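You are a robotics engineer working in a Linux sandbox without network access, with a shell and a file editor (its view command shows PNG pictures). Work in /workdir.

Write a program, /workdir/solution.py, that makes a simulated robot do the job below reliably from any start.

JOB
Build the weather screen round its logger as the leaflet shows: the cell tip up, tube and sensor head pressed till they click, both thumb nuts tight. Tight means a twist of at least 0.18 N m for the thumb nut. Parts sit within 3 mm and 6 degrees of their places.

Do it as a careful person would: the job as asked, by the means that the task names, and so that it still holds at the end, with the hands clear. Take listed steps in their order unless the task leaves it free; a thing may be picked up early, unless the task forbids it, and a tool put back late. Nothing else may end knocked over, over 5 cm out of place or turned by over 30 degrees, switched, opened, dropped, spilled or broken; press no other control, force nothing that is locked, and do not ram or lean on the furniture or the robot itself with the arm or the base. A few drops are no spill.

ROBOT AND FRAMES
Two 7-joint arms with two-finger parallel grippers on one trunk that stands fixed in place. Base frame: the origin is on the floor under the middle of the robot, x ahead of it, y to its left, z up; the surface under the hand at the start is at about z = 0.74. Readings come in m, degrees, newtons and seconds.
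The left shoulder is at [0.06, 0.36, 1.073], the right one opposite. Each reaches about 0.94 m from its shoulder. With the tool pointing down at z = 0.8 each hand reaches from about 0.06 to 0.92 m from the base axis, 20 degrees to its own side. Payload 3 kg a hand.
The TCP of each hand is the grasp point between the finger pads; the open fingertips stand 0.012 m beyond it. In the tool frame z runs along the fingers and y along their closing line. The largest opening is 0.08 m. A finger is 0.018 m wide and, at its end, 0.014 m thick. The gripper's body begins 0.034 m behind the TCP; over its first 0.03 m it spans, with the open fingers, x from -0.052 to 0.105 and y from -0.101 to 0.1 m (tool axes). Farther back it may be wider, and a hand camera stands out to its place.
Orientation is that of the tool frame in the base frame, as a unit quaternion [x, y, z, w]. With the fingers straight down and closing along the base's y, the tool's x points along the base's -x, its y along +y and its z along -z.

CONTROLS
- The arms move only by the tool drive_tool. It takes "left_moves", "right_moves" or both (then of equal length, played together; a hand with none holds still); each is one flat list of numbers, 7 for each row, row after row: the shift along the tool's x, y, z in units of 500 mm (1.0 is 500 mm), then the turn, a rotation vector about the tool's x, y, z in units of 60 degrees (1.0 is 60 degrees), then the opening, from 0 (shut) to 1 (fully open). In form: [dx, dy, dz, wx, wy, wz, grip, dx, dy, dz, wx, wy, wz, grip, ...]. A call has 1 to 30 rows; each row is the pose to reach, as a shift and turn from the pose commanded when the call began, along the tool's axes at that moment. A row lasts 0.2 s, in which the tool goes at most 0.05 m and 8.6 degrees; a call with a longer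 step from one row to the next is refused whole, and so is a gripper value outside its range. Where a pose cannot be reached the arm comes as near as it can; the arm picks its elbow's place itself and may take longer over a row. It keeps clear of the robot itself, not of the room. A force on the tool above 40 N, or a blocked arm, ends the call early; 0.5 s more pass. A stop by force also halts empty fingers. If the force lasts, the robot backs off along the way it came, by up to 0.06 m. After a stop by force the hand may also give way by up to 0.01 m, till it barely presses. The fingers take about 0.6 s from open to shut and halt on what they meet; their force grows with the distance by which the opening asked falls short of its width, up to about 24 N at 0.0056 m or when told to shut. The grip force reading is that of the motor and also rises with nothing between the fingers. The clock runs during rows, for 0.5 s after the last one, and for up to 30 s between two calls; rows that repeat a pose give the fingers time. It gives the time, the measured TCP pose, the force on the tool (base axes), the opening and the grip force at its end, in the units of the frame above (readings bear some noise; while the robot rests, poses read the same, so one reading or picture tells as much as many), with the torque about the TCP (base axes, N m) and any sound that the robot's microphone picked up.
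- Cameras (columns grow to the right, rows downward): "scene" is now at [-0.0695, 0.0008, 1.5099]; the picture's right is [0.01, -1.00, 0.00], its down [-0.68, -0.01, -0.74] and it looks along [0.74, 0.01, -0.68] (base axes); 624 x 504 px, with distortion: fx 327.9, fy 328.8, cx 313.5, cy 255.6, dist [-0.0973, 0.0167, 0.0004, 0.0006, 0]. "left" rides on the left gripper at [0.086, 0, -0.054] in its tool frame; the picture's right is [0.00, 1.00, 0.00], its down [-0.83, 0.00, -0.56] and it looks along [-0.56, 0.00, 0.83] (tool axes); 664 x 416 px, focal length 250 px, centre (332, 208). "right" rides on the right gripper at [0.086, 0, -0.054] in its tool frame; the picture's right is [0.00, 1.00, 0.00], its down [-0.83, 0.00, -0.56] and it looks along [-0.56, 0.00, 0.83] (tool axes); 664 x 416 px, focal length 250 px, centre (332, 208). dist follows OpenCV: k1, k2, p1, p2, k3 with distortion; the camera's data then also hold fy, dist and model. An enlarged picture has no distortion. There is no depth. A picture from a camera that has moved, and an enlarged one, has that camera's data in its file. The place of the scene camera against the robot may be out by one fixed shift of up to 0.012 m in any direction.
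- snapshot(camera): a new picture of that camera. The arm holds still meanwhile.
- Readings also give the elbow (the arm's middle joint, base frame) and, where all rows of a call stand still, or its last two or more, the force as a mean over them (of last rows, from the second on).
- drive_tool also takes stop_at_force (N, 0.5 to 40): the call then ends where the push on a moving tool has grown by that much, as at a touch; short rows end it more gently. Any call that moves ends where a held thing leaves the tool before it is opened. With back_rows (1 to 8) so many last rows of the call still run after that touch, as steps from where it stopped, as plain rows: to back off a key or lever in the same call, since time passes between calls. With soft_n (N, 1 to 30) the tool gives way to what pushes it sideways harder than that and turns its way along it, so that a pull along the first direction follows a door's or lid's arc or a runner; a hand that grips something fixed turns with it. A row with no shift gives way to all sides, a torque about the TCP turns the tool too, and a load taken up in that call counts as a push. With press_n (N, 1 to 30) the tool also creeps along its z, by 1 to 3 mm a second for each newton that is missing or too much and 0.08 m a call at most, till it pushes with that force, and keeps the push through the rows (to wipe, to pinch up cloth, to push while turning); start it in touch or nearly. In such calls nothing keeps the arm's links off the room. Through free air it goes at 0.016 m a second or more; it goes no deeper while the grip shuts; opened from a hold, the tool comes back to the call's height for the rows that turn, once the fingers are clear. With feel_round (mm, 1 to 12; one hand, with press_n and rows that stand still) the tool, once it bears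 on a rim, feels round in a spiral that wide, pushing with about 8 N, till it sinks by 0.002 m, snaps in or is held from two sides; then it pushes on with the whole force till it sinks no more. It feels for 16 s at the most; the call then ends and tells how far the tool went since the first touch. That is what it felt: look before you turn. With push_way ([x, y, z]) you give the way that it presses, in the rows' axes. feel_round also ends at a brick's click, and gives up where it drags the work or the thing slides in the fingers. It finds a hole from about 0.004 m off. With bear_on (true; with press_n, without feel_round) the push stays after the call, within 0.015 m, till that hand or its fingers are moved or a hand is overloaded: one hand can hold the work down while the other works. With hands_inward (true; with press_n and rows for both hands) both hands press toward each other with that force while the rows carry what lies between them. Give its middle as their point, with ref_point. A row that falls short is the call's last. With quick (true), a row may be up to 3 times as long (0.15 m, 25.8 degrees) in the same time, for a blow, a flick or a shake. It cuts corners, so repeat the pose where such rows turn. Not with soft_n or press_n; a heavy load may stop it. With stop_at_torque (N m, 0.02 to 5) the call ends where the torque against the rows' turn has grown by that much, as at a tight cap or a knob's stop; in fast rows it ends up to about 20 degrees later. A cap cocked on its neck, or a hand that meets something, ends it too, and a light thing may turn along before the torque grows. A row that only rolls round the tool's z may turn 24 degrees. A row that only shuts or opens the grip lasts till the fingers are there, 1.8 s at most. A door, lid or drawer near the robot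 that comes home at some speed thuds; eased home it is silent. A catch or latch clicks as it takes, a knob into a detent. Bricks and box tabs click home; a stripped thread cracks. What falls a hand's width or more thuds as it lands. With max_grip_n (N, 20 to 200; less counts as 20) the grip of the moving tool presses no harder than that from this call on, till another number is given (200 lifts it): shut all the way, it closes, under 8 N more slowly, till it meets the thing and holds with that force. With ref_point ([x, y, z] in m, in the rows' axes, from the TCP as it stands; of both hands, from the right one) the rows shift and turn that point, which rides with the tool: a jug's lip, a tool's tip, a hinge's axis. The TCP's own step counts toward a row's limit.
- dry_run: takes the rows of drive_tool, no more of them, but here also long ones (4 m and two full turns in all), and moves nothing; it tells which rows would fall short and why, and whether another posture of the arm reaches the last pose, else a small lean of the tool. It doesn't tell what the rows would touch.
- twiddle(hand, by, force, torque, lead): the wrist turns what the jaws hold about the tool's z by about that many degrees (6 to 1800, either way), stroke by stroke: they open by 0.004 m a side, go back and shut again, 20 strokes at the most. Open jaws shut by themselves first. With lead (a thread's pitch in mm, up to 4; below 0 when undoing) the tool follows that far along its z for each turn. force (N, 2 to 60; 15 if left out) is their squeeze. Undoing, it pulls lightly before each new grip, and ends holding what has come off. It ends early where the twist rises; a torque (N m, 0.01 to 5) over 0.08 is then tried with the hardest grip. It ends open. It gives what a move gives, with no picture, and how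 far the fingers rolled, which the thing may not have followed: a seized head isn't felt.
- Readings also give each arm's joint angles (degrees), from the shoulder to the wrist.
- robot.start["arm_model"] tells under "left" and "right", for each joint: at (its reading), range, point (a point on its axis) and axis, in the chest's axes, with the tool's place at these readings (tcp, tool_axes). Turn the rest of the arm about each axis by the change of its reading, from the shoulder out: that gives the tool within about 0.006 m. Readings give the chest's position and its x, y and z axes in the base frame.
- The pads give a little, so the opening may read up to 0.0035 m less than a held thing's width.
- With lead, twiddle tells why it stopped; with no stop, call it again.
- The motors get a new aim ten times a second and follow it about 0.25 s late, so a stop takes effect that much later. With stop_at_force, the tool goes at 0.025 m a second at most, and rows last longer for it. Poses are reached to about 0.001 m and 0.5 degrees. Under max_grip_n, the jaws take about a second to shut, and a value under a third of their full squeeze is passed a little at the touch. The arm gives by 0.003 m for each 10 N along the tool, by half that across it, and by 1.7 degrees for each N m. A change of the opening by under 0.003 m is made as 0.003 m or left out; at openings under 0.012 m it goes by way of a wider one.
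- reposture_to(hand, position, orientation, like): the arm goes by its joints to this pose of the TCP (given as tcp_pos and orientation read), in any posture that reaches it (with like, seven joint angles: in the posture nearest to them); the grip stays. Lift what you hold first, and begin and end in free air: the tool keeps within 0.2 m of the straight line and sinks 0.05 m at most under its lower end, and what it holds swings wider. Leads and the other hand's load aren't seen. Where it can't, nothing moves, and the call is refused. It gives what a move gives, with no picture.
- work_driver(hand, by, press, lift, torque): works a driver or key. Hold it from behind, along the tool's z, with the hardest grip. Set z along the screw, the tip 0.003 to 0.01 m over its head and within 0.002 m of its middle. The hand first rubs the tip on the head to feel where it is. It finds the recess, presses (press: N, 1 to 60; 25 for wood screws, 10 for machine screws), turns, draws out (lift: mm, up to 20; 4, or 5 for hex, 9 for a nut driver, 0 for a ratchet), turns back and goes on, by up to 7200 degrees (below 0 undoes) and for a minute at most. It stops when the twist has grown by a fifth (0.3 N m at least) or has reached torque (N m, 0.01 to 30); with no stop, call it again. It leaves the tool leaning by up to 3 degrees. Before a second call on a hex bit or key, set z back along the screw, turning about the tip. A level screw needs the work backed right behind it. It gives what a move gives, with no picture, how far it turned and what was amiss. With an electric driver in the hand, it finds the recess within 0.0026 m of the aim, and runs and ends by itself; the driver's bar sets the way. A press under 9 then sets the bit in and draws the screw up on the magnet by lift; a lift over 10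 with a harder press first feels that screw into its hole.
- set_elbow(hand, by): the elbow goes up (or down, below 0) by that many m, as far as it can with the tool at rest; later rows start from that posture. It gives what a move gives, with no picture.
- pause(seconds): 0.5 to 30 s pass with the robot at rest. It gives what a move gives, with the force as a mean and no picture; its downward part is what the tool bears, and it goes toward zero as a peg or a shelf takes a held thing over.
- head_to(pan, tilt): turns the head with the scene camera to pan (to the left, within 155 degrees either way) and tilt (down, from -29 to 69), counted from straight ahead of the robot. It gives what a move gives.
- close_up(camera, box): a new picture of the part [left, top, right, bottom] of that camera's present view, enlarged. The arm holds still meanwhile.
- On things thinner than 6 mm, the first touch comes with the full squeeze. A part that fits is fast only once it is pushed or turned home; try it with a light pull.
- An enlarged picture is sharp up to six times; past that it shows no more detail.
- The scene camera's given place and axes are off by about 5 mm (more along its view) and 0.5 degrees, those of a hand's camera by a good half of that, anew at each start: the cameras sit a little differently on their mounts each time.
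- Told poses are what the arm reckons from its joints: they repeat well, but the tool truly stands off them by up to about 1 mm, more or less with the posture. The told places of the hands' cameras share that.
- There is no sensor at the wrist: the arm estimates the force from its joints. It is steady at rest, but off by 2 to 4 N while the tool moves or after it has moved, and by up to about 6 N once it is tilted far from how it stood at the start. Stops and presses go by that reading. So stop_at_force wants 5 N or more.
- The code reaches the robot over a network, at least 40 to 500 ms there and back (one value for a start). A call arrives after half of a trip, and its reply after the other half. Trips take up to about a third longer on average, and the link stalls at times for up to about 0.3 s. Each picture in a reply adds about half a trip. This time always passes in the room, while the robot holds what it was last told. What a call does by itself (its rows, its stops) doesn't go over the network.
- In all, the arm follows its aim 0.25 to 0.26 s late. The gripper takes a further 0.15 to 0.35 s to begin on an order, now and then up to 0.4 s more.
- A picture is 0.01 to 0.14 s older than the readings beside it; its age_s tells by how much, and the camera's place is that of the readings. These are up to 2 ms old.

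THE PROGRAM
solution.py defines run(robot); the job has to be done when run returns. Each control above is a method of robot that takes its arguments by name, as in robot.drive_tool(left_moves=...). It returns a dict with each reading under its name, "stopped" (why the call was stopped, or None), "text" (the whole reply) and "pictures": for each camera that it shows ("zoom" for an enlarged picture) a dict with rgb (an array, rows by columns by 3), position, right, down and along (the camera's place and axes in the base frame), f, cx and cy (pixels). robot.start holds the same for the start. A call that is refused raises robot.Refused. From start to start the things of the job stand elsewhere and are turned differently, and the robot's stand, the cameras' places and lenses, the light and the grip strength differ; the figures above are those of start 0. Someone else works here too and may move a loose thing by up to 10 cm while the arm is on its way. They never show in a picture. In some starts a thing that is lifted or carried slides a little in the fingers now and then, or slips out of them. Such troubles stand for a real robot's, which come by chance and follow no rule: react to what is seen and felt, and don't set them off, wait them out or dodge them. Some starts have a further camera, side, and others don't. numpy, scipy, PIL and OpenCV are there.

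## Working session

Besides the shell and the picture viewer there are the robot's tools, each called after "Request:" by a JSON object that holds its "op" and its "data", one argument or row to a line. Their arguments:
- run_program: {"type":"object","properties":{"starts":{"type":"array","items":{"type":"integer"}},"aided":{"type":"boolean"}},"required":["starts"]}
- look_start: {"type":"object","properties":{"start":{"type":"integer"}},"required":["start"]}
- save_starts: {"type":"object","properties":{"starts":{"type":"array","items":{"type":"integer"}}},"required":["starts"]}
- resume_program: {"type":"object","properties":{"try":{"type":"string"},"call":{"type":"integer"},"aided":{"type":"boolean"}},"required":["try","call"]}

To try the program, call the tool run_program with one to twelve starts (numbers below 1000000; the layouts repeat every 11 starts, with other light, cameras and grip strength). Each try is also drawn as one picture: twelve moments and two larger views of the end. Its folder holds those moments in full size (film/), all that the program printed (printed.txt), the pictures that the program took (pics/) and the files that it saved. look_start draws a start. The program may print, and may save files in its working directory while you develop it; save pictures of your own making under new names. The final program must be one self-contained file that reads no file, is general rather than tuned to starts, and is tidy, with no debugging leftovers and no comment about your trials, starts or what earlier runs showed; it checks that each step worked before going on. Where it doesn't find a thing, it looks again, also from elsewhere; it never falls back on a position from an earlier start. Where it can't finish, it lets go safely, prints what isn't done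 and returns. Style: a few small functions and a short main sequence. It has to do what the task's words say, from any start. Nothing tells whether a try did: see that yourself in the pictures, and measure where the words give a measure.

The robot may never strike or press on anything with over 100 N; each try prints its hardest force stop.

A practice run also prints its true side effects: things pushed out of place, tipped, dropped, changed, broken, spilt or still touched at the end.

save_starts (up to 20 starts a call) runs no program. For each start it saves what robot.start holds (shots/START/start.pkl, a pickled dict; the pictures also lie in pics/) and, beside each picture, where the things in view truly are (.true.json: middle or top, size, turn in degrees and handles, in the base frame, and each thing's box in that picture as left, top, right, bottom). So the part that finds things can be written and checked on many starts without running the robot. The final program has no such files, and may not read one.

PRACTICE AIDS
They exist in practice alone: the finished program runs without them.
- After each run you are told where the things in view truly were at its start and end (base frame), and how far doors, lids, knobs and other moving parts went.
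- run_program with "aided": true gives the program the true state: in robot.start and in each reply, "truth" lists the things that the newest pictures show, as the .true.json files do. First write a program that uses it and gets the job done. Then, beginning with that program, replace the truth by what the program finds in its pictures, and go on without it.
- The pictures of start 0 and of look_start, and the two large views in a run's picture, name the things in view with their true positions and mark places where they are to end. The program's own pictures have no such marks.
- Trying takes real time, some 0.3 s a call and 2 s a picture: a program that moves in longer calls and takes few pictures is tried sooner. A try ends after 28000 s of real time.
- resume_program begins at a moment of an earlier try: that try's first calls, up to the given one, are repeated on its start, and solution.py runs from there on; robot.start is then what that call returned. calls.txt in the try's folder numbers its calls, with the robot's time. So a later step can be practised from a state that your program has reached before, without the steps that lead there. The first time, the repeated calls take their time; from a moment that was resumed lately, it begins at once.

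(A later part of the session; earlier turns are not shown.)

Request:
{"op": "run_program", "data": {
  "starts": [1,2,3,4,5,6,7,8,9,10],
  "aided": true
}}

```text
start 1: the program ran to its end; ended at 8 s after 7 calls; force stops 0; side effects: none; picture: runs/011_start1/film.png
truly, at the start (base frame, m): screen base middle [0.779, -0.007, 0.808], turned -94.0 degrees; louvre ring middle [0.675, 0.17, 0.752], turned -82.0 degrees; louvre ring middle [0.659, 0.363, 0.752], turned -94.0 degrees; louvre ring middle [0.866, 0.173, 0.752], turned -73.0 degrees; louvre ring middle [0.826, 0.351, 0.752], turned -78.0 degrees; screen roof middle [0.807, -0.199, 0.759], turned -79.0 degrees; spacer middle [0.633, -0.134, 0.757], turned -94.0 degrees; spacer middle [0.63, -0.184, 0.757], turned -94.0 degrees; spacer middle [0.626, -0.234, 0.757], turned -94.0 degrees; spacer middle [0.622, -0.284, 0.757], turned -94.0 degrees; spacer middle [0.618, -0.334, 0.757], turned -94.0 degrees; spacer middle [0.683, -0.138, 0.757], turned -94.0 degrees; spacer middle [0.679, -0.188, 0.757], turned -94.0 degrees; spacer middle [0.676, -0.238, 0.757], turned -94.0 degrees; spacer middle [0.672, -0.288, 0.757], turned -94.0 degrees; spacer middle [0.668, -0.337, 0.757], turned -94.0 degrees
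truly, at the end (base frame, m): screen base middle [0.779, -0.007, 0.808], turned -94.0 degrees; louvre ring middle [0.675, 0.17, 0.752], turned -82.0 degrees; louvre ring middle [0.659, 0.363, 0.752], turned -94.0 degrees; louvre ring middle [0.866, 0.173, 0.752], turned -73.0 degrees; louvre ring middle [0.826, 0.351, 0.752], turned -78.0 degrees; screen roof middle [0.807, -0.199, 0.759], turned -79.0 degrees; spacer middle [0.633, -0.134, 0.757], turned -94.0 degrees; spacer middle [0.683, -0.138, 0.757], turned -94.0 degrees; spacer middle [0.679, -0.188, 0.757], turned -94.0 degrees; logger cell middle [0.787, -0.357, 0.761], turned -112.0 degrees; logger tube middle [0.864, -0.453, 0.796], turned -112.0 degrees; sensor head middle [0.779, -0.418, 0.76], turned -112.0 degrees; thumb nut middle [0.838, -0.378, 0.767], turned -112.0 degrees; thumb nut middle [0.889, -0.399, 0.767], turned -112.0 degrees; logger board middle [0.827, -0.406, 0.753], turned -112.0 degrees; spacer board middle [0.651, -0.236, 0.747], turned -94.0 degrees

start 2: the program ran to its end; ended at 5 s after 7 calls; force stops 0; side effects: none; picture: runs/011_start2/film.png
truly, at the start (base frame, m): screen base middle [0.745, -0.024, 0.808], turned -98.0 degrees; louvre ring middle [0.665, 0.161, 0.752], turned -89.0 degrees; louvre ring middle [0.677, 0.346, 0.752], turned -97.0 degrees; louvre ring middle [0.896, 0.171, 0.752], turned -69.0 degrees; louvre ring middle [0.854, 0.384, 0.752], turned -101.0 degrees; screen roof middle [0.85, -0.205, 0.759], turned -106.0 degrees; spacer middle [0.603, -0.189, 0.757], turned -89.0 degrees; spacer middle [0.604, -0.239, 0.757], turned -89.0 degrees; spacer middle [0.605, -0.289, 0.757], turned -89.0 degrees; spacer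 middle [0.606, -0.339, 0.757], turned -89.0 degrees; spacer middle [0.607, -0.389, 0.757], turned -89.0 degrees; spacer middle [0.653, -0.188, 0.757], turned -89.0 degrees; spacer middle [0.654, -0.238, 0.757], turned -89.0 degrees; spacer middle [0.655, -0.288, 0.757], turned -89.0 degrees; spacer middle [0.656, -0.338, 0.757], turned -89.0 degrees; spacer middle [0.657, -0.388, 0.757], turned -89.0 degrees
truly, at the end (base frame, m): screen base middle [0.745, -0.024, 0.808], turned -98.0 degrees; louvre ring middle [0.665, 0.161, 0.752], turned -89.0 degrees; louvre ring middle [0.677, 0.346, 0.752], turned -97.0 degrees; louvre ring middle [0.896, 0.171, 0.752], turned -69.0 degrees; louvre ring middle [0.854, 0.384, 0.752], turned -101.0 degrees; screen roof middle [0.85, -0.205, 0.759], turned -106.0 degrees; logger cell middle [0.779, -0.357, 0.761], turned -83.0 degrees; logger tube middle [0.893, -0.403, 0.796], turned -83.0 degrees; sensor head middle [0.801, -0.414, 0.76], turned -83.0 degrees; thumb nut middle [0.833, -0.35, 0.767], turned -83.0 degrees; thumb nut middle [0.888, -0.343, 0.767], turned -83.0 degrees; logger board middle [0.837, -0.379, 0.753], turned -83.0 degrees; spacer board middle [0.63, -0.289, 0.747], turned -89.0 degrees

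start 3: the program ran to its end; ended at 11 s after 7 calls; force stops 0; side effects: none; picture: runs/011_start3/film.png
truly, at the start (base frame, m): screen base middle [0.77, -0.018, 0.808], turned -96.0 degrees; louvre ring middle [0.649, 0.16, 0.752], turned -82.0 degrees; louvre ring middle [0.669, 0.332, 0.752], turned -102.0 degrees; louvre ring middle [0.839, 0.166, 0.752], turned -78.0 degrees; louvre ring middle [0.856, 0.367, 0.752], turned -94.0 degrees; screen roof middle [0.848, -0.204, 0.759], turned -90.0 degrees; spacer middle [0.643, -0.163, 0.757], turned -100.0 degrees; spacer middle [0.634, -0.212, 0.757], turned -100.0 degrees; spacer middle [0.625, -0.262, 0.757], turned -100.0 degrees; spacer middle [0.616, -0.311, 0.757], turned -100.0 degrees; spacer middle [0.607, -0.36, 0.757], turned -100.0 degrees; spacer middle [0.693, -0.172, 0.757], turned -100.0 degrees; spacer middle [0.684, -0.221, 0.757], turned -100.0 degrees; spacer middle [0.675, -0.271, 0.757], turned -100.0 degrees; spacer middle [0.666, -0.32, 0.757], turned -100.0 degrees; spacer middle [0.657, -0.369, 0.757], turned -100.0 degrees
truly, at the end (base frame, m): screen base middle [0.77, -0.018, 0.808], turned -96.0 degrees; louvre ring middle [0.649, 0.16, 0.752], turned -82.0 degrees; louvre ring middle [0.669, 0.332, 0.752], turned -102.0 degrees; louvre ring middle [0.839, 0.166, 0.752], turned -78.0 degrees; louvre ring middle [0.856, 0.367, 0.752], turned -94.0 degrees; screen roof middle [0.848, -0.204, 0.759], turned -90.0 degrees; spacer middle [0.643, -0.163, 0.757], turned -100.0 degrees; spacer middle [0.693, -0.172, 0.757], turned -100.0 degrees; logger cell middle [0.811, -0.368, 0.761], turned -117.0 degrees; logger tube middle [0.88, -0.47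, 0.796], turned -117.0 degrees; sensor head middle [0.798, -0.429, 0.76], turned -117.0 degrees; thumb nut middle [0.86, -0.393, 0.767], turned -117.0 degrees; thumb nut middle [0.909, -0.417, 0.767], turned -117.0 degrees; logger board middle [0.847, -0.42, 0.753], turned -117.0 degrees; spacer board middle [0.65, -0.266, 0.747], turned -100.0 degrees; leaflet middle [1.08, -0.121, 0.873], turned -90.0 degrees

start 4: the program ran to its end; ended at 7 s after 7 calls; force stops 0; side effects: none; picture: runs/011_start4/film.png
truly, at the start (base frame, m): screen base middle [0.744, -0.013, 0.808], turned -79.0 degrees; louvre ring middle [0.648, 0.179, 0.752], turned -88.0 degrees; louvre ring middle [0.669, 0.364, 0.752], turned -122.0 degrees; louvre ring middle [0.835, 0.158, 0.752], turned -89.0 degrees; louvre ring middle [0.878, 0.33, 0.752], turned -103.0 degrees; screen roof middle [0.846, -0.205, 0.759], turned -105.0 degrees; spacer middle [0.625, -0.188, 0.757], turned -85.0 degrees; spacer middle [0.629, -0.238, 0.757], turned -85.0 degrees; spacer middle [0.634, -0.288, 0.757], turned -85.0 degrees; spacer middle [0.638, -0.338, 0.757], turned -85.0 degrees; spacer middle [0.643, -0.387, 0.757], turned -85.0 degrees; spacer middle [0.675, -0.184, 0.757], turned -85.0 degrees; spacer middle [0.679, -0.234, 0.757], turned -85.0 degrees; spacer middle [0.684, -0.283, 0.757], turned -85.0 degrees; spacer middle [0.688, -0.333, 0.757], turned -85.0 degrees; spacer middle [0.693, -0.383, 0.757], turned -85.0 degrees
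truly, at the end (base frame, m): screen base middle [0.744, -0.013, 0.808], turned -79.0 degrees; louvre ring middle [0.648, 0.179, 0.752], turned -88.0 degrees; louvre ring middle [0.669, 0.364, 0.752], turned -122.0 degrees; louvre ring middle [0.835, 0.158, 0.752], turned -89.0 degrees; louvre ring middle [0.878, 0.33, 0.752], turned -103.0 degrees; screen roof middle [0.846, -0.205, 0.759], turned -105.0 degrees; spacer middle [0.625, -0.188, 0.757], turned -85.0 degrees; spacer middle [0.629, -0.238, 0.757], turned -85.0 degrees; spacer middle [0.634, -0.288, 0.757], turned -85.0 degrees; spacer middle [0.638, -0.338, 0.757], turned -85.0 degrees; spacer middle [0.643, -0.387, 0.757], turned -85.0 degrees; spacer middle [0.675, -0.184, 0.757], turned -85.0 degrees; spacer middle [0.679, -0.234, 0.757], turned -85.0 degrees; spacer middle [0.684, -0.283, 0.757], turned -85.0 degrees; spacer middle [0.688, -0.333, 0.757], turned -85.0 degrees; spacer middle [0.693, -0.383, 0.757], turned -85.0 degrees

start 5: the program ran to its end; ended at 7 s after 7 calls; force stops 0; side effects: none; picture: runs/011_start5/film.png
truly, at the start (base frame, m): screen base middle [0.746, -0.008, 0.808], turned -89.0 degrees; louvre ring middle [0.658, 0.168, 0.752], turned -76.0 degrees; louvre ring middle [0.673, 0.34, 0.752], turned -93.0 degrees; louvre ring middle [0.84, 0.164, 0.752], turned -75.0 degrees; louvre ring middle [0.868, 0.375, 0.752], turned -79.0 degrees; screen roof middle [0.791, -0.255, 0.759], turned -90.0 degrees; spacer middle [0.617, -0.209, 0.757], turned -91.0 degrees; spacer middle [0.616, -0.259, 0.757], turned -91.0 degrees; spacer middle [0.615, -0.309, 0.757], turned -91.0 degrees; spacer middle [0.614, -0.359, 0.757], turned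 -91.0 degrees; spacer middle [0.613, -0.409, 0.757], turned -91.0 degrees; spacer middle [0.667, -0.21, 0.757], turned -91.0 degrees; spacer middle [0.666, -0.26, 0.757], turned -91.0 degrees; spacer middle [0.665, -0.31, 0.757], turned -91.0 degrees; spacer middle [0.664, -0.36, 0.757], turned -91.0 degrees; spacer middle [0.663, -0.41, 0.757], turned -91.0 degrees
truly, at the end (base frame, m): screen base middle [0.746, -0.008, 0.808], turned -89.0 degrees; louvre ring middle [0.658, 0.168, 0.752], turned -76.0 degrees; louvre ring middle [0.673, 0.34, 0.752], turned -93.0 degrees; louvre ring middle [0.84, 0.164, 0.752], turned -75.0 degrees; louvre ring middle [0.868, 0.375, 0.752], turned -79.0 degrees; screen roof middle [0.791, -0.255, 0.759], turned -90.0 degrees; spacer middle [0.617, -0.209, 0.757], turned -91.0 degrees; spacer middle [0.616, -0.259, 0.757], turned -91.0 degrees; spacer middle [0.615, -0.309, 0.757], turned -91.0 degrees; spacer middle [0.614, -0.359, 0.757], turned -91.0 degrees; spacer middle [0.613, -0.409, 0.757], turned -91.0 degrees; spacer middle [0.667, -0.21, 0.757], turned -91.0 degrees; spacer middle [0.666, -0.26, 0.757], turned -91.0 degrees; spacer middle [0.665, -0.31, 0.757], turned -91.0 degrees; spacer middle [0.664, -0.36, 0.757], turned -91.0 degrees; spacer middle [0.663, -0.41, 0.757], turned -91.0 degrees

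start 6: the program ran to its end; ended at 6 s after 7 calls; force stops 0; side effects: none; picture: runs/011_start6/film.png
truly, at the start (base frame, m): screen base middle [0.788, -0.02, 0.808], turned -79.0 degrees; louvre ring middle [0.667, 0.161, 0.752], turned -81.0 degrees; louvre ring middle [0.666, 0.337, 0.752], turned -98.0 degrees; louvre ring middle [0.845, 0.17, 0.752], turned -70.0 degrees; louvre ring middle [0.826, 0.366, 0.752], turned -83.0 degrees; screen roof middle [0.808, -0.203, 0.759], turned -77.0 degrees; spacer middle [0.607, -0.129, 0.757], turned -88.0 degrees; spacer middle [0.609, -0.179, 0.757], turned -88.0 degrees; spacer middle [0.611, -0.229, 0.757], turned -88.0 degrees; spacer middle [0.613, -0.279, 0.757], turned -88.0 degrees; spacer middle [0.615, -0.329, 0.757], turned -88.0 degrees; spacer middle [0.657, -0.127, 0.757], turned -88.0 degrees; spacer middle [0.659, -0.177, 0.757], turned -88.0 degrees; spacer middle [0.661, -0.227, 0.757], turned -88.0 degrees; spacer middle [0.663, -0.277, 0.757], turned -88.0 degrees; spacer middle [0.665, -0.327, 0.757], turned -88.0 degrees
truly, at the end (base frame, m): screen base middle [0.788, -0.02, 0.808], turned -79.0 degrees; louvre ring middle [0.667, 0.161, 0.752], turned -81.0 degrees; louvre ring middle [0.666, 0.337, 0.752], turned -98.0 degrees; louvre ring middle [0.845, 0.17, 0.752], turned -70.0 degrees; louvre ring middle [0.826, 0.366, 0.752], turned -83.0 degrees; screen roof middle [0.808, -0.203, 0.759], turned -77.0 degrees; spacer middle [0.607, -0.129, 0.757], turned -88.0 degrees; spacer middle [0.609, -0.179, 0.757], turned -88.0 degrees; spacer middle [0.611, -0.229, 0.757], turned -88.0 degrees; spacer middle [0.613, -0.279, 0.757], turned -88.0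 degrees; spacer middle [0.615, -0.329, 0.757], turned -88.0 degrees; spacer middle [0.657, -0.127, 0.757], turned -88.0 degrees; spacer middle [0.659, -0.177, 0.757], turned -88.0 degrees; spacer middle [0.663, -0.277, 0.757], turned -88.0 degrees; logger cell middle [0.83, -0.388, 0.761], turned -63.0 degrees; logger tube middle [0.952, -0.393, 0.796], turned -63.0 degrees

start 7: the program ran to its end; ended at 8 s after 7 calls; force stops 0; side effects: none; picture: runs/011_start7/film.png
truly, at the start (base frame, m): screen base middle [0.746, -0.01, 0.808], turned -84.0 degrees; louvre ring middle [0.675, 0.17, 0.752], turned -82.0 degrees; louvre ring middle [0.688, 0.368, 0.752], turned -90.0 degrees; louvre ring middle [0.845, 0.17, 0.752], turned -70.0 degrees; louvre ring middle [0.851, 0.389, 0.752], turned -76.0 degrees; screen roof middle [0.859, -0.219, 0.759], turned -81.0 degrees; spacer middle [0.656, -0.15, 0.757], turned -97.0 degrees; spacer middle [0.651, -0.199, 0.757], turned -97.0 degrees; spacer middle [0.645, -0.249, 0.757], turned -97.0 degrees; spacer middle [0.639, -0.299, 0.757], turned -97.0 degrees; spacer middle [0.633, -0.348, 0.757], turned -97.0 degrees; spacer middle [0.706, -0.155, 0.757], turned -97.0 degrees; spacer middle [0.7, -0.205, 0.757], turned -97.0 degrees; spacer middle [0.695, -0.255, 0.757], turned -97.0 degrees; spacer middle [0.689, -0.304, 0.757], turned -97.0 degrees; spacer middle [0.683, -0.354, 0.757], turned -97.0 degrees
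truly, at the end (base frame, m): screen base middle [0.746, -0.01, 0.808], turned -84.0 degrees; louvre ring middle [0.675, 0.17, 0.752], turned -82.0 degrees; louvre ring middle [0.688, 0.368, 0.752], turned -90.0 degrees; louvre ring middle [0.845, 0.17, 0.752], turned -70.0 degrees; louvre ring middle [0.851, 0.389, 0.752], turned -76.0 degrees; screen roof middle [0.859, -0.219, 0.759], turned -81.0 degrees; spacer middle [0.656, -0.15, 0.757], turned -97.0 degrees; spacer middle [0.706, -0.155, 0.757], turned -97.0 degrees; spacer middle [0.7, -0.205, 0.757], turned -97.0 degrees; logger cell middle [0.796, -0.381, 0.761], turned -102.0 degrees; logger tube middle [0.889, -0.461, 0.796], turned -102.0 degrees; sensor head middle [0.799, -0.442, 0.76], turned -102.0 degrees; thumb nut middle [0.85, -0.392, 0.767], turned -102.0 degrees; thumb nut middle [0.904, -0.403, 0.767], turned -102.0 degrees; logger board middle [0.844, -0.421, 0.753], turned -102.0 degrees; spacer board middle [0.67, -0.252, 0.747], turned -97.0 degrees

start 8: the program ran to its end; ended at 7 s after 7 calls; force stops 0; side effects: none; picture: runs/011_start8/film.png
truly, at the start (base frame, m): screen base middle [0.743, -0.029, 0.808], turned -89.0 degrees; louvre ring middle [0.645, 0.143, 0.752], turned -78.0 degrees; louvre ring middle [0.689, 0.347, 0.752], turned -91.0 degrees; louvre ring middle [0.839, 0.16, 0.752], turned -90.0 degrees; louvre ring middle [0.912, 0.32, 0.752], turned -80.0 degrees; screen roof middle [0.818, -0.226, 0.759], turned -60.0 degrees; spacer middle [0.627, -0.169, 0.757], turned -91.0 degrees; spacer middle [0.626, -0.219, 0.757], turned -91.0 degrees; spacer middle [0.626, -0.269, 0.757], turned -91.0 degrees; spacer middle [0.626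, -0.319, 0.757], turned -91.0 degrees; spacer middle [0.625, -0.369, 0.757], turned -91.0 degrees; spacer middle [0.677, -0.17, 0.757], turned -91.0 degrees; spacer middle [0.676, -0.22, 0.757], turned -91.0 degrees; spacer middle [0.676, -0.27, 0.757], turned -91.0 degrees; spacer middle [0.676, -0.32, 0.757], turned -91.0 degrees; spacer middle [0.675, -0.37, 0.757], turned -91.0 degrees
truly, at the end (base frame, m): screen base middle [0.743, -0.029, 0.808], turned -89.0 degrees; louvre ring middle [0.645, 0.143, 0.752], turned -78.0 degrees; louvre ring middle [0.689, 0.347, 0.752], turned -91.0 degrees; louvre ring middle [0.839, 0.16, 0.752], turned -90.0 degrees; louvre ring middle [0.912, 0.32, 0.752], turned -80.0 degrees; screen roof middle [0.818, -0.226, 0.759], turned -60.0 degrees; spacer middle [0.627, -0.169, 0.757], turned -91.0 degrees; spacer middle [0.626, -0.219, 0.757], turned -91.0 degrees; spacer middle [0.626, -0.269, 0.757], turned -91.0 degrees; spacer middle [0.626, -0.319, 0.757], turned -91.0 degrees; spacer middle [0.625, -0.369, 0.757], turned -91.0 degrees; spacer middle [0.677, -0.17, 0.757], turned -91.0 degrees; spacer middle [0.676, -0.22, 0.757], turned -91.0 degrees; spacer middle [0.676, -0.27, 0.757], turned -91.0 degrees; spacer middle [0.676, -0.32, 0.757], turned -91.0 degrees; spacer middle [0.675, -0.37, 0.757], turned -91.0 degrees

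start 9: the program ran to its end; ended at 7 s after 7 calls; force stops 0; side effects: none; picture: runs/011_start9/film.png
truly, at the start (base frame, m): screen base middle [0.754, -0.026, 0.808], turned -102.0 degrees; louvre ring middle [0.671, 0.172, 0.752], turned -92.0 degrees; louvre ring middle [0.656, 0.35, 0.752], turned -105.0 degrees; louvre ring middle [0.839, 0.171, 0.752], turned -69.0 degrees; louvre ring middle [0.85, 0.378, 0.752], turned -101.0 degrees; screen roof middle [0.913, -0.172, 0.759], turned -89.0 degrees; spacer middle [0.646, -0.201, 0.757], turned -100.0 degrees; spacer middle [0.638, -0.25, 0.757], turned -100.0 degrees; spacer middle [0.629, -0.299, 0.757], turned -100.0 degrees; spacer middle [0.621, -0.349, 0.757], turned -100.0 degrees; spacer middle [0.613, -0.398, 0.757], turned -100.0 degrees; spacer middle [0.695, -0.209, 0.757], turned -100.0 degrees; spacer middle [0.687, -0.258, 0.757], turned -100.0 degrees; spacer middle [0.679, -0.308, 0.757], turned -100.0 degrees; spacer middle [0.67, -0.357, 0.757], turned -100.0 degrees; spacer middle [0.662, -0.406, 0.757], turned -100.0 degrees
truly, at the end (base frame, m): screen base middle [0.754, -0.026, 0.808], turned -102.0 degrees; louvre ring middle [0.671, 0.172, 0.752], turned -92.0 degrees; louvre ring middle [0.656, 0.35, 0.752], turned -105.0 degrees; louvre ring middle [0.839, 0.171, 0.752], turned -69.0 degrees; louvre ring middle [0.85, 0.378, 0.752], turned -101.0 degrees; screen roof middle [0.913, -0.172, 0.759], turned -89.0 degrees; spacer middle [0.646, -0.201, 0.757], turned -100.0 degrees; spacer middle [0.638, -0.25, 0.757], turned -100.0 degrees; spacer middle [0.629, -0.299, 0.757], turned -100.0 degrees; spacer middle [0.621, -0.349, 0.757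], turned -100.0 degrees; spacer middle [0.613, -0.398, 0.757], turned -100.0 degrees; spacer middle [0.695, -0.209, 0.757], turned -100.0 degrees; spacer middle [0.687, -0.258, 0.757], turned -100.0 degrees; spacer middle [0.679, -0.308, 0.757], turned -100.0 degrees; spacer middle [0.67, -0.357, 0.757], turned -100.0 degrees; spacer middle [0.662, -0.406, 0.757], turned -100.0 degrees

start 10: the program ran to its end; ended at 6 s after 7 calls; force stops 0; side effects: none; picture: runs/011_start10/film.png
truly, at the start (base frame, m): screen base middle [0.742, -0.019, 0.808], turned -92.0 degrees; louvre ring middle [0.647, 0.152, 0.752], turned -85.0 degrees; louvre ring middle [0.668, 0.37, 0.752], turned -120.0 degrees; louvre ring middle [0.828, 0.157, 0.752], turned -74.0 degrees; louvre ring middle [0.855, 0.377, 0.752], turned -91.0 degrees; screen roof middle [0.881, -0.247, 0.759], turned -100.0 degrees; spacer middle [0.658, -0.185, 0.757], turned -98.0 degrees; spacer middle [0.651, -0.235, 0.757], turned -98.0 degrees; spacer middle [0.644, -0.284, 0.757], turned -98.0 degrees; spacer middle [0.637, -0.334, 0.757], turned -98.0 degrees; spacer middle [0.63, -0.383, 0.757], turned -98.0 degrees; spacer middle [0.707, -0.192, 0.757], turned -98.0 degrees; spacer middle [0.7, -0.242, 0.757], turned -98.0 degrees; spacer middle [0.693, -0.291, 0.757], turned -98.0 degrees; spacer middle [0.686, -0.341, 0.757], turned -98.0 degrees; spacer middle [0.679, -0.39, 0.757], turned -98.0 degrees
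truly, at the end (base frame, m): screen base middle [0.742, -0.019, 0.808], turned -92.0 degrees; louvre ring middle [0.647, 0.152, 0.752], turned -85.0 degrees; louvre ring middle [0.668, 0.37, 0.752], turned -120.0 degrees; louvre ring middle [0.828, 0.157, 0.752], turned -74.0 degrees; louvre ring middle [0.855, 0.377, 0.752], turned -91.0 degrees; screen roof middle [0.881, -0.247, 0.759], turned -100.0 degrees; spacer middle [0.658, -0.185, 0.757], turned -98.0 degrees; spacer middle [0.651, -0.235, 0.757], turned -98.0 degrees; spacer middle [0.644, -0.284, 0.757], turned -98.0 degrees; spacer middle [0.637, -0.334, 0.757], turned -98.0 degrees; spacer middle [0.63, -0.383, 0.757], turned -98.0 degrees; spacer middle [0.707, -0.192, 0.757], turned -98.0 degrees; spacer middle [0.693, -0.291, 0.757], turned -98.0 degrees; spacer middle [0.686, -0.341, 0.757], turned -98.0 degrees; spacer middle [0.679, -0.39, 0.757], turned -98.0 degrees; logger cell middle [0.789, -0.368, 0.761], turned -90.0 degrees
```

```bash
cd /workdir && ls dev runs && cat dev/p1_vision.py
```

```text
dev:
base_left.pkl
base_right.pkl
dbg.py
e1.py
e2.py
e3.py
e4.py
e5.py
e5lib.py
e6.py
e7.py
fit0.py
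last.sh
lib0.py
lib1.py
m_base.py
m_parts.py
meas.py
mont.py
p1_vision.py
survey_data.py

runs:
002_start0
003_start0
004_start0
005_start0
006_start0
007_start0
008_start0
009_start0
010_start0
011_start1
011_start10
011_start2
011_start3
011_start4
011_start5
011_start6
011_start7
011_start8
011_start9
"""Builds the weather screen round its logger.

Every part is a turned solid of known profile. The hand cameras find it by its colour and measure it
by fitting its outline: on the table, in the fingers, and again once it is in place.
Lengths are in metres, profiles in millimetres.
"""
import itertools

import cv2
import numpy as np
from scipy.optimize import least_squares
from scipy.spatial.transform import Rotation as Rot

MM = 0.001
DEG = np.pi / 180
X, Y, Z = np.eye(3)
LEVEL = Rot.identity()


def unit(v):
    return v / np.maximum(np.linalg.norm(v, axis=-1, keepdims=True), 1e-12)


def turn(axis, degrees):
    return Rot.from_rotvec(axis * degrees * DEG)


def span(a, b):
    """Level distance between two points."""
    return float(np.hypot(a[0] - b[0], a[1] - b[1]))


# ---------------------------------------------------------------- the parts

class Solid:
    """A turned solid. The profile (r, z) runs out along the bottom, up the wall and in along the top;
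    creases are the numbers of those corners that show as lines also inside the outline."""

    def __init__(self, profile, creases=()):
        self.rz = np.array(profile, float) * MM
        self.creases = creases
        step = np.roll(self.rz, -1, 0) - self.rz
        self.normals = unit(np.c_[step[:, 1], -step[:, 0]])
        self.radius, self.height = self.rz.max(0)
        self.grid = np.zeros((int(self.height * 1e4) + 4, int(self.radius * 1e4) + 3), np.uint8)
        cv2.fillPoly(self.grid, [np.rint(self.rz * 1e4 + [0, 1]).astype(np.int32)], 1)

    def contains(self, p):
        row = np.clip(p[..., 2] * 1e4 + 1.5, 0, self.grid.shape[0] - 1).astype(int)
        col = np.clip(np.hypot(p[..., 0], p[..., 1]) * 1e4, 0, self.grid.shape[1] - 1).astype(int)
        return self.grid[row, col] > 0

    def edges(self, eye):
        """Rows of (point, tangent, outward normal) on the lines that show from the eye."""
        far, ahead = np.hypot(eye[0], eye[1]), np.arctan2(eye[1], eye[0])
        rows = []
        for k, (r, z) in enumerate(self.rz):
            (r2, z2), pair = self.rz[(k + 1) % len(self.rz)], self.normals[[k - 1, k]]
            if r > 0:
                a = np.linspace(0, 2 * np.pi, int(np.clip(r * 3000, 36, 90)), endpoint=False)
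                facing = pair[:, :1] * (far * np.cos(a) - r) + pair[:, 1:] * (eye[2] - z) > 0
                convex = pair[0, 0] * pair[1, 1] > pair[0, 1] * pair[1, 0]
                a = ahead + a[(facing[0] != facing[1]) & convex | facing.all(0) & (k in self.creases)]
                out, (nr, nz) = np.c_[np.cos(a), np.sin(a), 0 * a], unit(pair.sum(0))
                rows.append(np.stack([out * r + z * Z, np.cross(Z, out), out * nr + nz * Z], 1))
            nr, nz = pair[1]
            count = min(int(np.hypot(r2 - r, z2 - z) / MM), 16)
            cosine = (r - nz / nr * (eye[2] - z)) / max(far, 1e-6) if nr > 0.1 else 2
            if abs(cosine) < 1 and count > 1:
                a = ahead + np.repeat([1, -1], count) * np.arccos(cosine)
                s = np.tile((np.arange(count) + 0.5) / count, 2)[:, None]
                out = np.c_[np.cos(a), np.sin(a), 0 * a]
                along = out * (r2 - r) + (z2 - z) * Z
                rows.append(np.stack([out * r + z * Z + s * along, unit(along), out * nr + nz * Z], 1))
        return np.concatenate(rows)


ROD_X, ROD_TOP, DISC_TOP = 43 * MM, 136.5 * MM, 31 * MM
PLATE_TOP, PLATE_UNDER, STOREY = 14.6 * MM, 12.2 * MM, 18.4 * MM
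BOARD = 9 * MM
SKIRT = [(53, 12.2), (65, 0), (67.6, 0), (67.6, 1), (54.2, 14.6)]
ROD = Solid([(0, 0), (3, 0), (3, 104), (1.9, 105.5), (0, 105.5)])
SOLIDS = {
    'base': Solid([(0, 28.3), (56, 28.3), (56, 31), (15, 31), (15, 52.5), (10.7, 52.5), (10.7, 31), (0, 31)]),
    'ring': Solid([(25.7, 12.2)] + SKIRT + [(28.6, 14.6), (28.6, 23.4), (25.7, 23.4)], creases=(5,)),
    'roof': Solid([(0, 12.2)] + SKIRT + [(19.2, 14.6), (19.2, 38), (0, 38)], creases=(5,)),
    'spacer': Solid([(3.4, 0), (6.5, 0), (7, 0.5), (7, 15.5), (6.5, 16), (3.4, 16)]),
    'tube': Solid([(0, 0), (9, 0), (10, 1), (10, 83), (12.4, 83), (12.4, 87.3), (10, 87.3), (10, 95), (0, 95)]),
    'cell': Solid([(0, 0), (6.5, 0), (7.25, 0.8), (7.25, 23.3), (6.2, 24.3), (0, 24.3)]),
    'head': Solid([(0, 0), (13, 0), (13.4, 0.4), (13.4, 22.2), (12.4, 23.2), (0, 23.2)]),
    'nut': Solid([(0, 0), (7.5, 0), (7.5, 23.4), (12.2, 23.4), (12.8, 24), (12.8, 36), (11.8, 37), (0, 37)]),
}
# What sets a part off from its ground, as weights on log(red, green, blue), and the least such contrast.
INK = {
    'base': ([1, 0, 0], 0.3), 'ring': ([1, 0, 0], 0.15), 'roof': ([1, 0, 0], 0.15),
    'spacer': ([-0.4, -0.6, 0], 0.4), 'head': ([0, -1, 0], 0.1), 'cell': ([0.5, -1, 0.5], 0.12),
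    'tube': ([1, -0.5, -0.5], 0.2), 'nut': ([-0.5, -0.5, 1], 0.25),
}


class Thing:
    """A part at a pose: pos is the middle of its bottom, and its x runs through the rods' holes."""

    def __init__(self, kind, pos, rot=LEVEL):
        self.kind, self.pos, self.rot = kind, np.array(pos, float), rot
        self.solid = SOLIDS[kind]
        self.pieces = [(self.solid, 0 * Z)]
        if kind == 'base':
            self.pieces += [(ROD, side * ROD_X * X + DISC_TOP * Z) for side in (1, -1)]

    @property
    def axis(self):
        return self.rot.apply(Z)

    @property
    def yaw(self):
        along = self.rot.apply(X)
        return np.arctan2(along[1], along[0]) / DEG

    def world(self, local):
        return self.pos + local @ self.rot.as_matrix().T

    def local(self, points):
        return (points - self.pos) @ self.rot.as_matrix()

    def moved(self, step, axes=LEVEL):
        """Shifted by step[:3] and turned about its middle by step[3:], both along the given axes."""
        middle, spin = self.axis * self.solid.height / 2, Rot.from_rotvec(axes.apply(step[3:]))
        return Thing(self.kind, self.pos + axes.apply(step[:3]) + middle - spin.apply(middle), spin * self.rot)

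    def contains(self, points):
        local = self.local(points)
        return np.any([solid.contains(local - at) for solid, at in self.pieces], 0)

    def edges(self, eye):
        rows = [solid.edges(self.local(eye) - at) + [at, 0 * Z, 0 * Z] for solid, at in self.pieces]
        if self.kind in ('ring', 'roof'):
            a = np.linspace(0, 2 * np.pi, 24, endpoint=False)
            out = np.c_[np.cos(a), np.sin(a), 0 * a]
            rows += [np.stack([out * 3.35 * MM + [x, 0, PLATE_TOP], np.cross(Z, out), 0 * out + Z], 1)
                     for x in (ROD_X, -ROD_X)]
        return np.concatenate(rows)


# ---------------------------------------------------------------- seeing

class View:
    """A hand camera's picture; mount is how that camera sits off its told place (shift, turn)."""

    def __init__(self, picture, mount, fingers=()):
        self.picture, self.f = picture, picture['f']
        self.centre = np.array([picture['cx'], picture['cy']]) - 0.5
        self.image = cv2.GaussianBlur(picture['rgb'].astype(np.float32), (0, 0), 0.7)
        self.log = np.log(self.image + 10)
        self.told = Rot.from_matrix(np.array([picture[k] for k in ('right', 'down', 'along')]).T)
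        self.remount(mount)
        self.free = np.zeros(self.image.shape[:2], np.float32)
        self.free[3:-3, 3:-3] = 1
        for corners in fingers:
            cv2.fillConvexPoly(self.free, cv2.convexHull(self.project(corners).astype(np.int32)), 0)

    def remount(self, mount):
        self.eye = self.picture['position'] + self.told.apply(mount[:3])
        self.axes = (self.told * Rot.from_rotvec(mount[3:])).as_matrix()

    def project(self, points):
        q = (points - self.eye) @ self.axes
        return q[..., :2] / np.maximum(q[..., 2:], 0.005) * self.f + self.centre

    def scale(self, point):
        """Pixels to a millimetre at that point."""
        return self.f * MM / max((point - self.eye) @ self.axes[:, 2], 0.02)

    @staticmethod
    def sample(image, uv, border=cv2.BORDER_REPLICATE):
        grid = uv.astype(np.float32).reshape(-1, uv.shape[-2], 2)
        values = cv2.remap(image, grid, None, cv2.INTER_LINEAR, borderMode=border)
        return values.reshape(uv.shape[:-1] + image.shape[2:])

    def shows(self, points):
        return self.sample(self.free, self.project(points), cv2.BORDER_CONSTANT) > 0.99


def outline(view, thing, others=()):
    """The thing's lines that nothing hides: points in its own axes, and their normals in the picture."""
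    local, tangent, outward = thing.edges(view.eye).transpose(1, 0, 2)
    start = thing.world(local + 0.4 * MM * outward)
    rays = start[:, None] + unit(view.eye - start)[:, None] * np.arange(1, 140, 1.5)[:, None] * MM
    near = [t for t in (thing, *others) if span(t.pos, thing.pos) < 0.2]
    keep = view.shows(start) & ~np.any([t.contains(rays).any(1) for t in near], 0)
    along = unit(view.project(thing.world(local + 1e-4 * tangent)) - view.project(thing.world(local)))
    return local[keep], along[keep, ::-1] * [1, -1]


def search(view, thing, steps, coarse, others=(), axes=LEVEL):
    """Of the given steps (shift, turn), the one that lays the thing's outline best on the picture."""
    local, normal = outline(view, thing, others)
    if len(local) < 8:
        return thing
    middle = thing.world(thing.solid.height / 2 * Z)
    spins = Rot.from_rotvec(axes.apply(steps[:, 3:])).as_matrix().transpose(0, 2, 1)
    uv = view.project((thing.world(local) - middle) @ spins + (middle + axes.apply(steps[:, :3]))[:, None])
    width = max(1.0, 0.7 * coarse / MM * view.scale(middle))
    smooth = cv2.GaussianBlur(view.log, (0, 0), width / 2)
    change = view.sample(smooth, uv + width * normal) - view.sample(smooth, uv - width * normal)
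    score = np.tanh(np.linalg.norm(change, axis=-1) / 0.5) * view.sample(view.free, uv)
    return thing.moved(steps[score.mean(1).argmax()], axes)


def steps_over(**ranges):
    """All combinations of shifts (x, y, z, in mm) and turns (rx, ry, rz, in degrees), each (limit, step)."""
    values = []
    for name, size in zip(('x', 'y', 'z', 'rx', 'ry', 'rz'), (MM,) * 3 + (DEG,) * 3):
        limit, step = ranges.get(name, (0, 1))
        values.append(np.arange(-limit, limit + step / 2, step) * size)
    return np.array(list(itertools.product(*values)))


def match(view, thing, reach, others=()):
    """The picture's edges within reach pixels of the outline, and how many points were tried."""
    local, normal = outline(view, thing, others)
    if len(local) < 8:
        return local[:0], normal[:0], normal[:0], 8
    uv, s = view.project(thing.world(local)), np.arange(-reach - 1.5, reach + 1.6, 0.5)
    across = uv[:, None] + s[:, None] * normal[:, None]
    beside = (normal[:, ::-1] * [1, -1])[:, None]
    colour = np.mean([view.sample(view.image, across + k * beside) for k in (-1.5, 0, 1.5)], 0)
    slope, s = np.linalg.norm(colour[:, 4:] - colour[:, :-4], axis=2), s[3:-3]
    before, here, after = slope[:, :-2], slope[:, 1:-1], slope[:, 2:]
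    peaks = here * (here >= before) * (here >= after) * (here > 9)
    pick = np.arange(len(uv)), (peaks * np.exp(-(s / reach) ** 2)).argmax(1)
    bend = np.minimum(before[pick] - 2 * here[pick] + after[pick], -1e-6)
    offset = s[pick[1]] + 0.25 * (before[pick] - after[pick]) / bend
    found = peaks[pick] > 0
    return local[found], normal[found], (uv + offset[:, None] * normal)[found], len(local)


def misfit(view, thing, edges):
    local, normal, seen, _ = edges
    return ((view.project(thing.world(local)) - seen) * normal).sum(1)


def tempered(errors, scale):
    """Errors whose squares grow only slowly beyond scale, so that stray edges count little."""
    return np.sign(errors) * np.sqrt(np.log1p((errors / scale) ** 2))


def refine(view, thing, slack, others=(), axes=LEVEL):
    """Fits the outline; slack is how far (3 in mm, 3 in degrees) the pose may be out along the axes.
    Gives the thing and the share of its outline that lies on edges."""
    slack = np.array(slack) * np.repeat([MM, DEG], 3)
    pixels, x = view.scale(thing.pos), np.zeros(6)
    for reach in (2.0, 1.2, 0.7, 0.4, 0.4):
        reach = max(reach * pixels, 1.0 + 1.5 * reach)
        edges = match(view, thing.moved(x * slack, axes), reach, others)
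        if len(edges[0]) < 8:
            return thing, 0.0
        weight = np.sqrt(40 / len(edges[0])) * reach / max(0.4 * pixels, 1.6)

        def errors(x):
            return np.r_[x, weight * tempered(misfit(view, thing.moved(x * slack, axes), edges), reach / 3)]
        x = least_squares(errors, x, max_nfev=10).x
    thing = thing.moved(x * slack, axes)
    return thing, float((abs(misfit(view, thing, edges)) < max(0.7, 0.2 * pixels)).sum() / edges[3])


def blobs(view, kind, height, middle, size):
    """Places on the level plane at that height, within size of middle, that have the kind's colour."""
    weights, least = INK[kind]
    radius = SOLIDS[kind].radius
    cell = radius / 6
    xs, ys = (np.arange(m - s - 2 * radius, m + s + 2 * radius, cell) for m, s in zip(middle, size))
    plane = np.stack(np.meshgrid(xs, ys, [height], indexing='ij'), -1)[:, :, 0]
    smooth = cv2.GaussianBlur(view.log @ np.float32(weights), (0, 0), max(0.5, view.scale(plane.mean((0, 1))) * cell / MM / 2))
    ink, seen = view.sample(smooth, view.project(plane)), view.shows(plane).astype(np.float32)
    r = np.hypot(*np.mgrid[-10:11, -10:11]) / 6

    def mean(kernel):
        kernel = np.float32(kernel) / kernel.sum()
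        cover = cv2.filter2D(seen, -1, kernel)
        return cv2.filter2D(ink * seen, -1, kernel) / np.maximum(cover, 0.01), cover
    (inner, cover), (outer, _) = mean((r < 0.9) & (r > 0.4 * (radius > 0.03) - 0.01)), mean((r > 1.15) & (r < 1.6))
    contrast = (inner - outer) * (cover > 0.75)
    peaks = (contrast >= cv2.dilate(contrast, np.ones((9, 9)))) & (contrast > least)
    peaks &= (abs(plane[..., :2] - middle[:2]) <= size).all(-1)
    return plane[peaks][np.argsort(-contrast[peaks])]


def with_yaw(view, thing):
    """Turns a ring or roof so that its holes lie on the two dark spots, a base so that its rods show."""
    yaws = np.arange(-180, 0, 1.0)
    line = np.c_[np.cos(yaws * DEG), np.sin(yaws * DEG), 0 * yaws] * ROD_X
    if thing.kind == 'base':
        points = thing.pos + np.stack([line, -line])[:, :, None] + np.arange(34, 134, 4)[:, None] * MM * Z
        side = unit(np.cross(points - view.eye, Z)) * 5.5 * MM
        here, left, right = (view.sample(view.log, view.project(points + k * side)) for k in (0, 1, -1))
        score = np.tanh(np.minimum(*(np.linalg.norm(here - s, axis=-1) for s in (left, right))) / 0.3).mean((0, 2))
    else:
        points = thing.pos + np.stack([line, -line]) + PLATE_TOP * Z
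        light = view.sample(view.log[..., 0].copy(), view.project(points))
        dark = np.minimum(np.roll(light, 9, 1), np.roll(light, -9, 1)) - light
        score = (dark * view.shows(points.reshape(-1, 3)).reshape(2, -1)).sum(0)
        score = score + np.roll(score, 1) + np.roll(score, -1)
    return Thing(thing.kind, thing.pos, turn(Z, yaws[score.argmax()]))


def standing(view, kind, place, others=(), slack=1.0):
    """Measures a part that stands near a place, whose height is known to within slack mm."""
    thing = Thing(kind, place)
    wide = kind in ('base', 'ring', 'roof')
    thing = search(view, thing, steps_over(x=(24, 2), y=(24, 2)) if wide else steps_over(x=(9, 1), y=(9, 1)),
                   (2 if wide else 1) * MM, others)
    if wide:
        thing = with_yaw(view, refine(view, thing, [5, 5, slack, 0, 0, 0], others)[0])
    return refine(view, thing, [5, 5, slack, 0, 0, 5 * wide], others)
```

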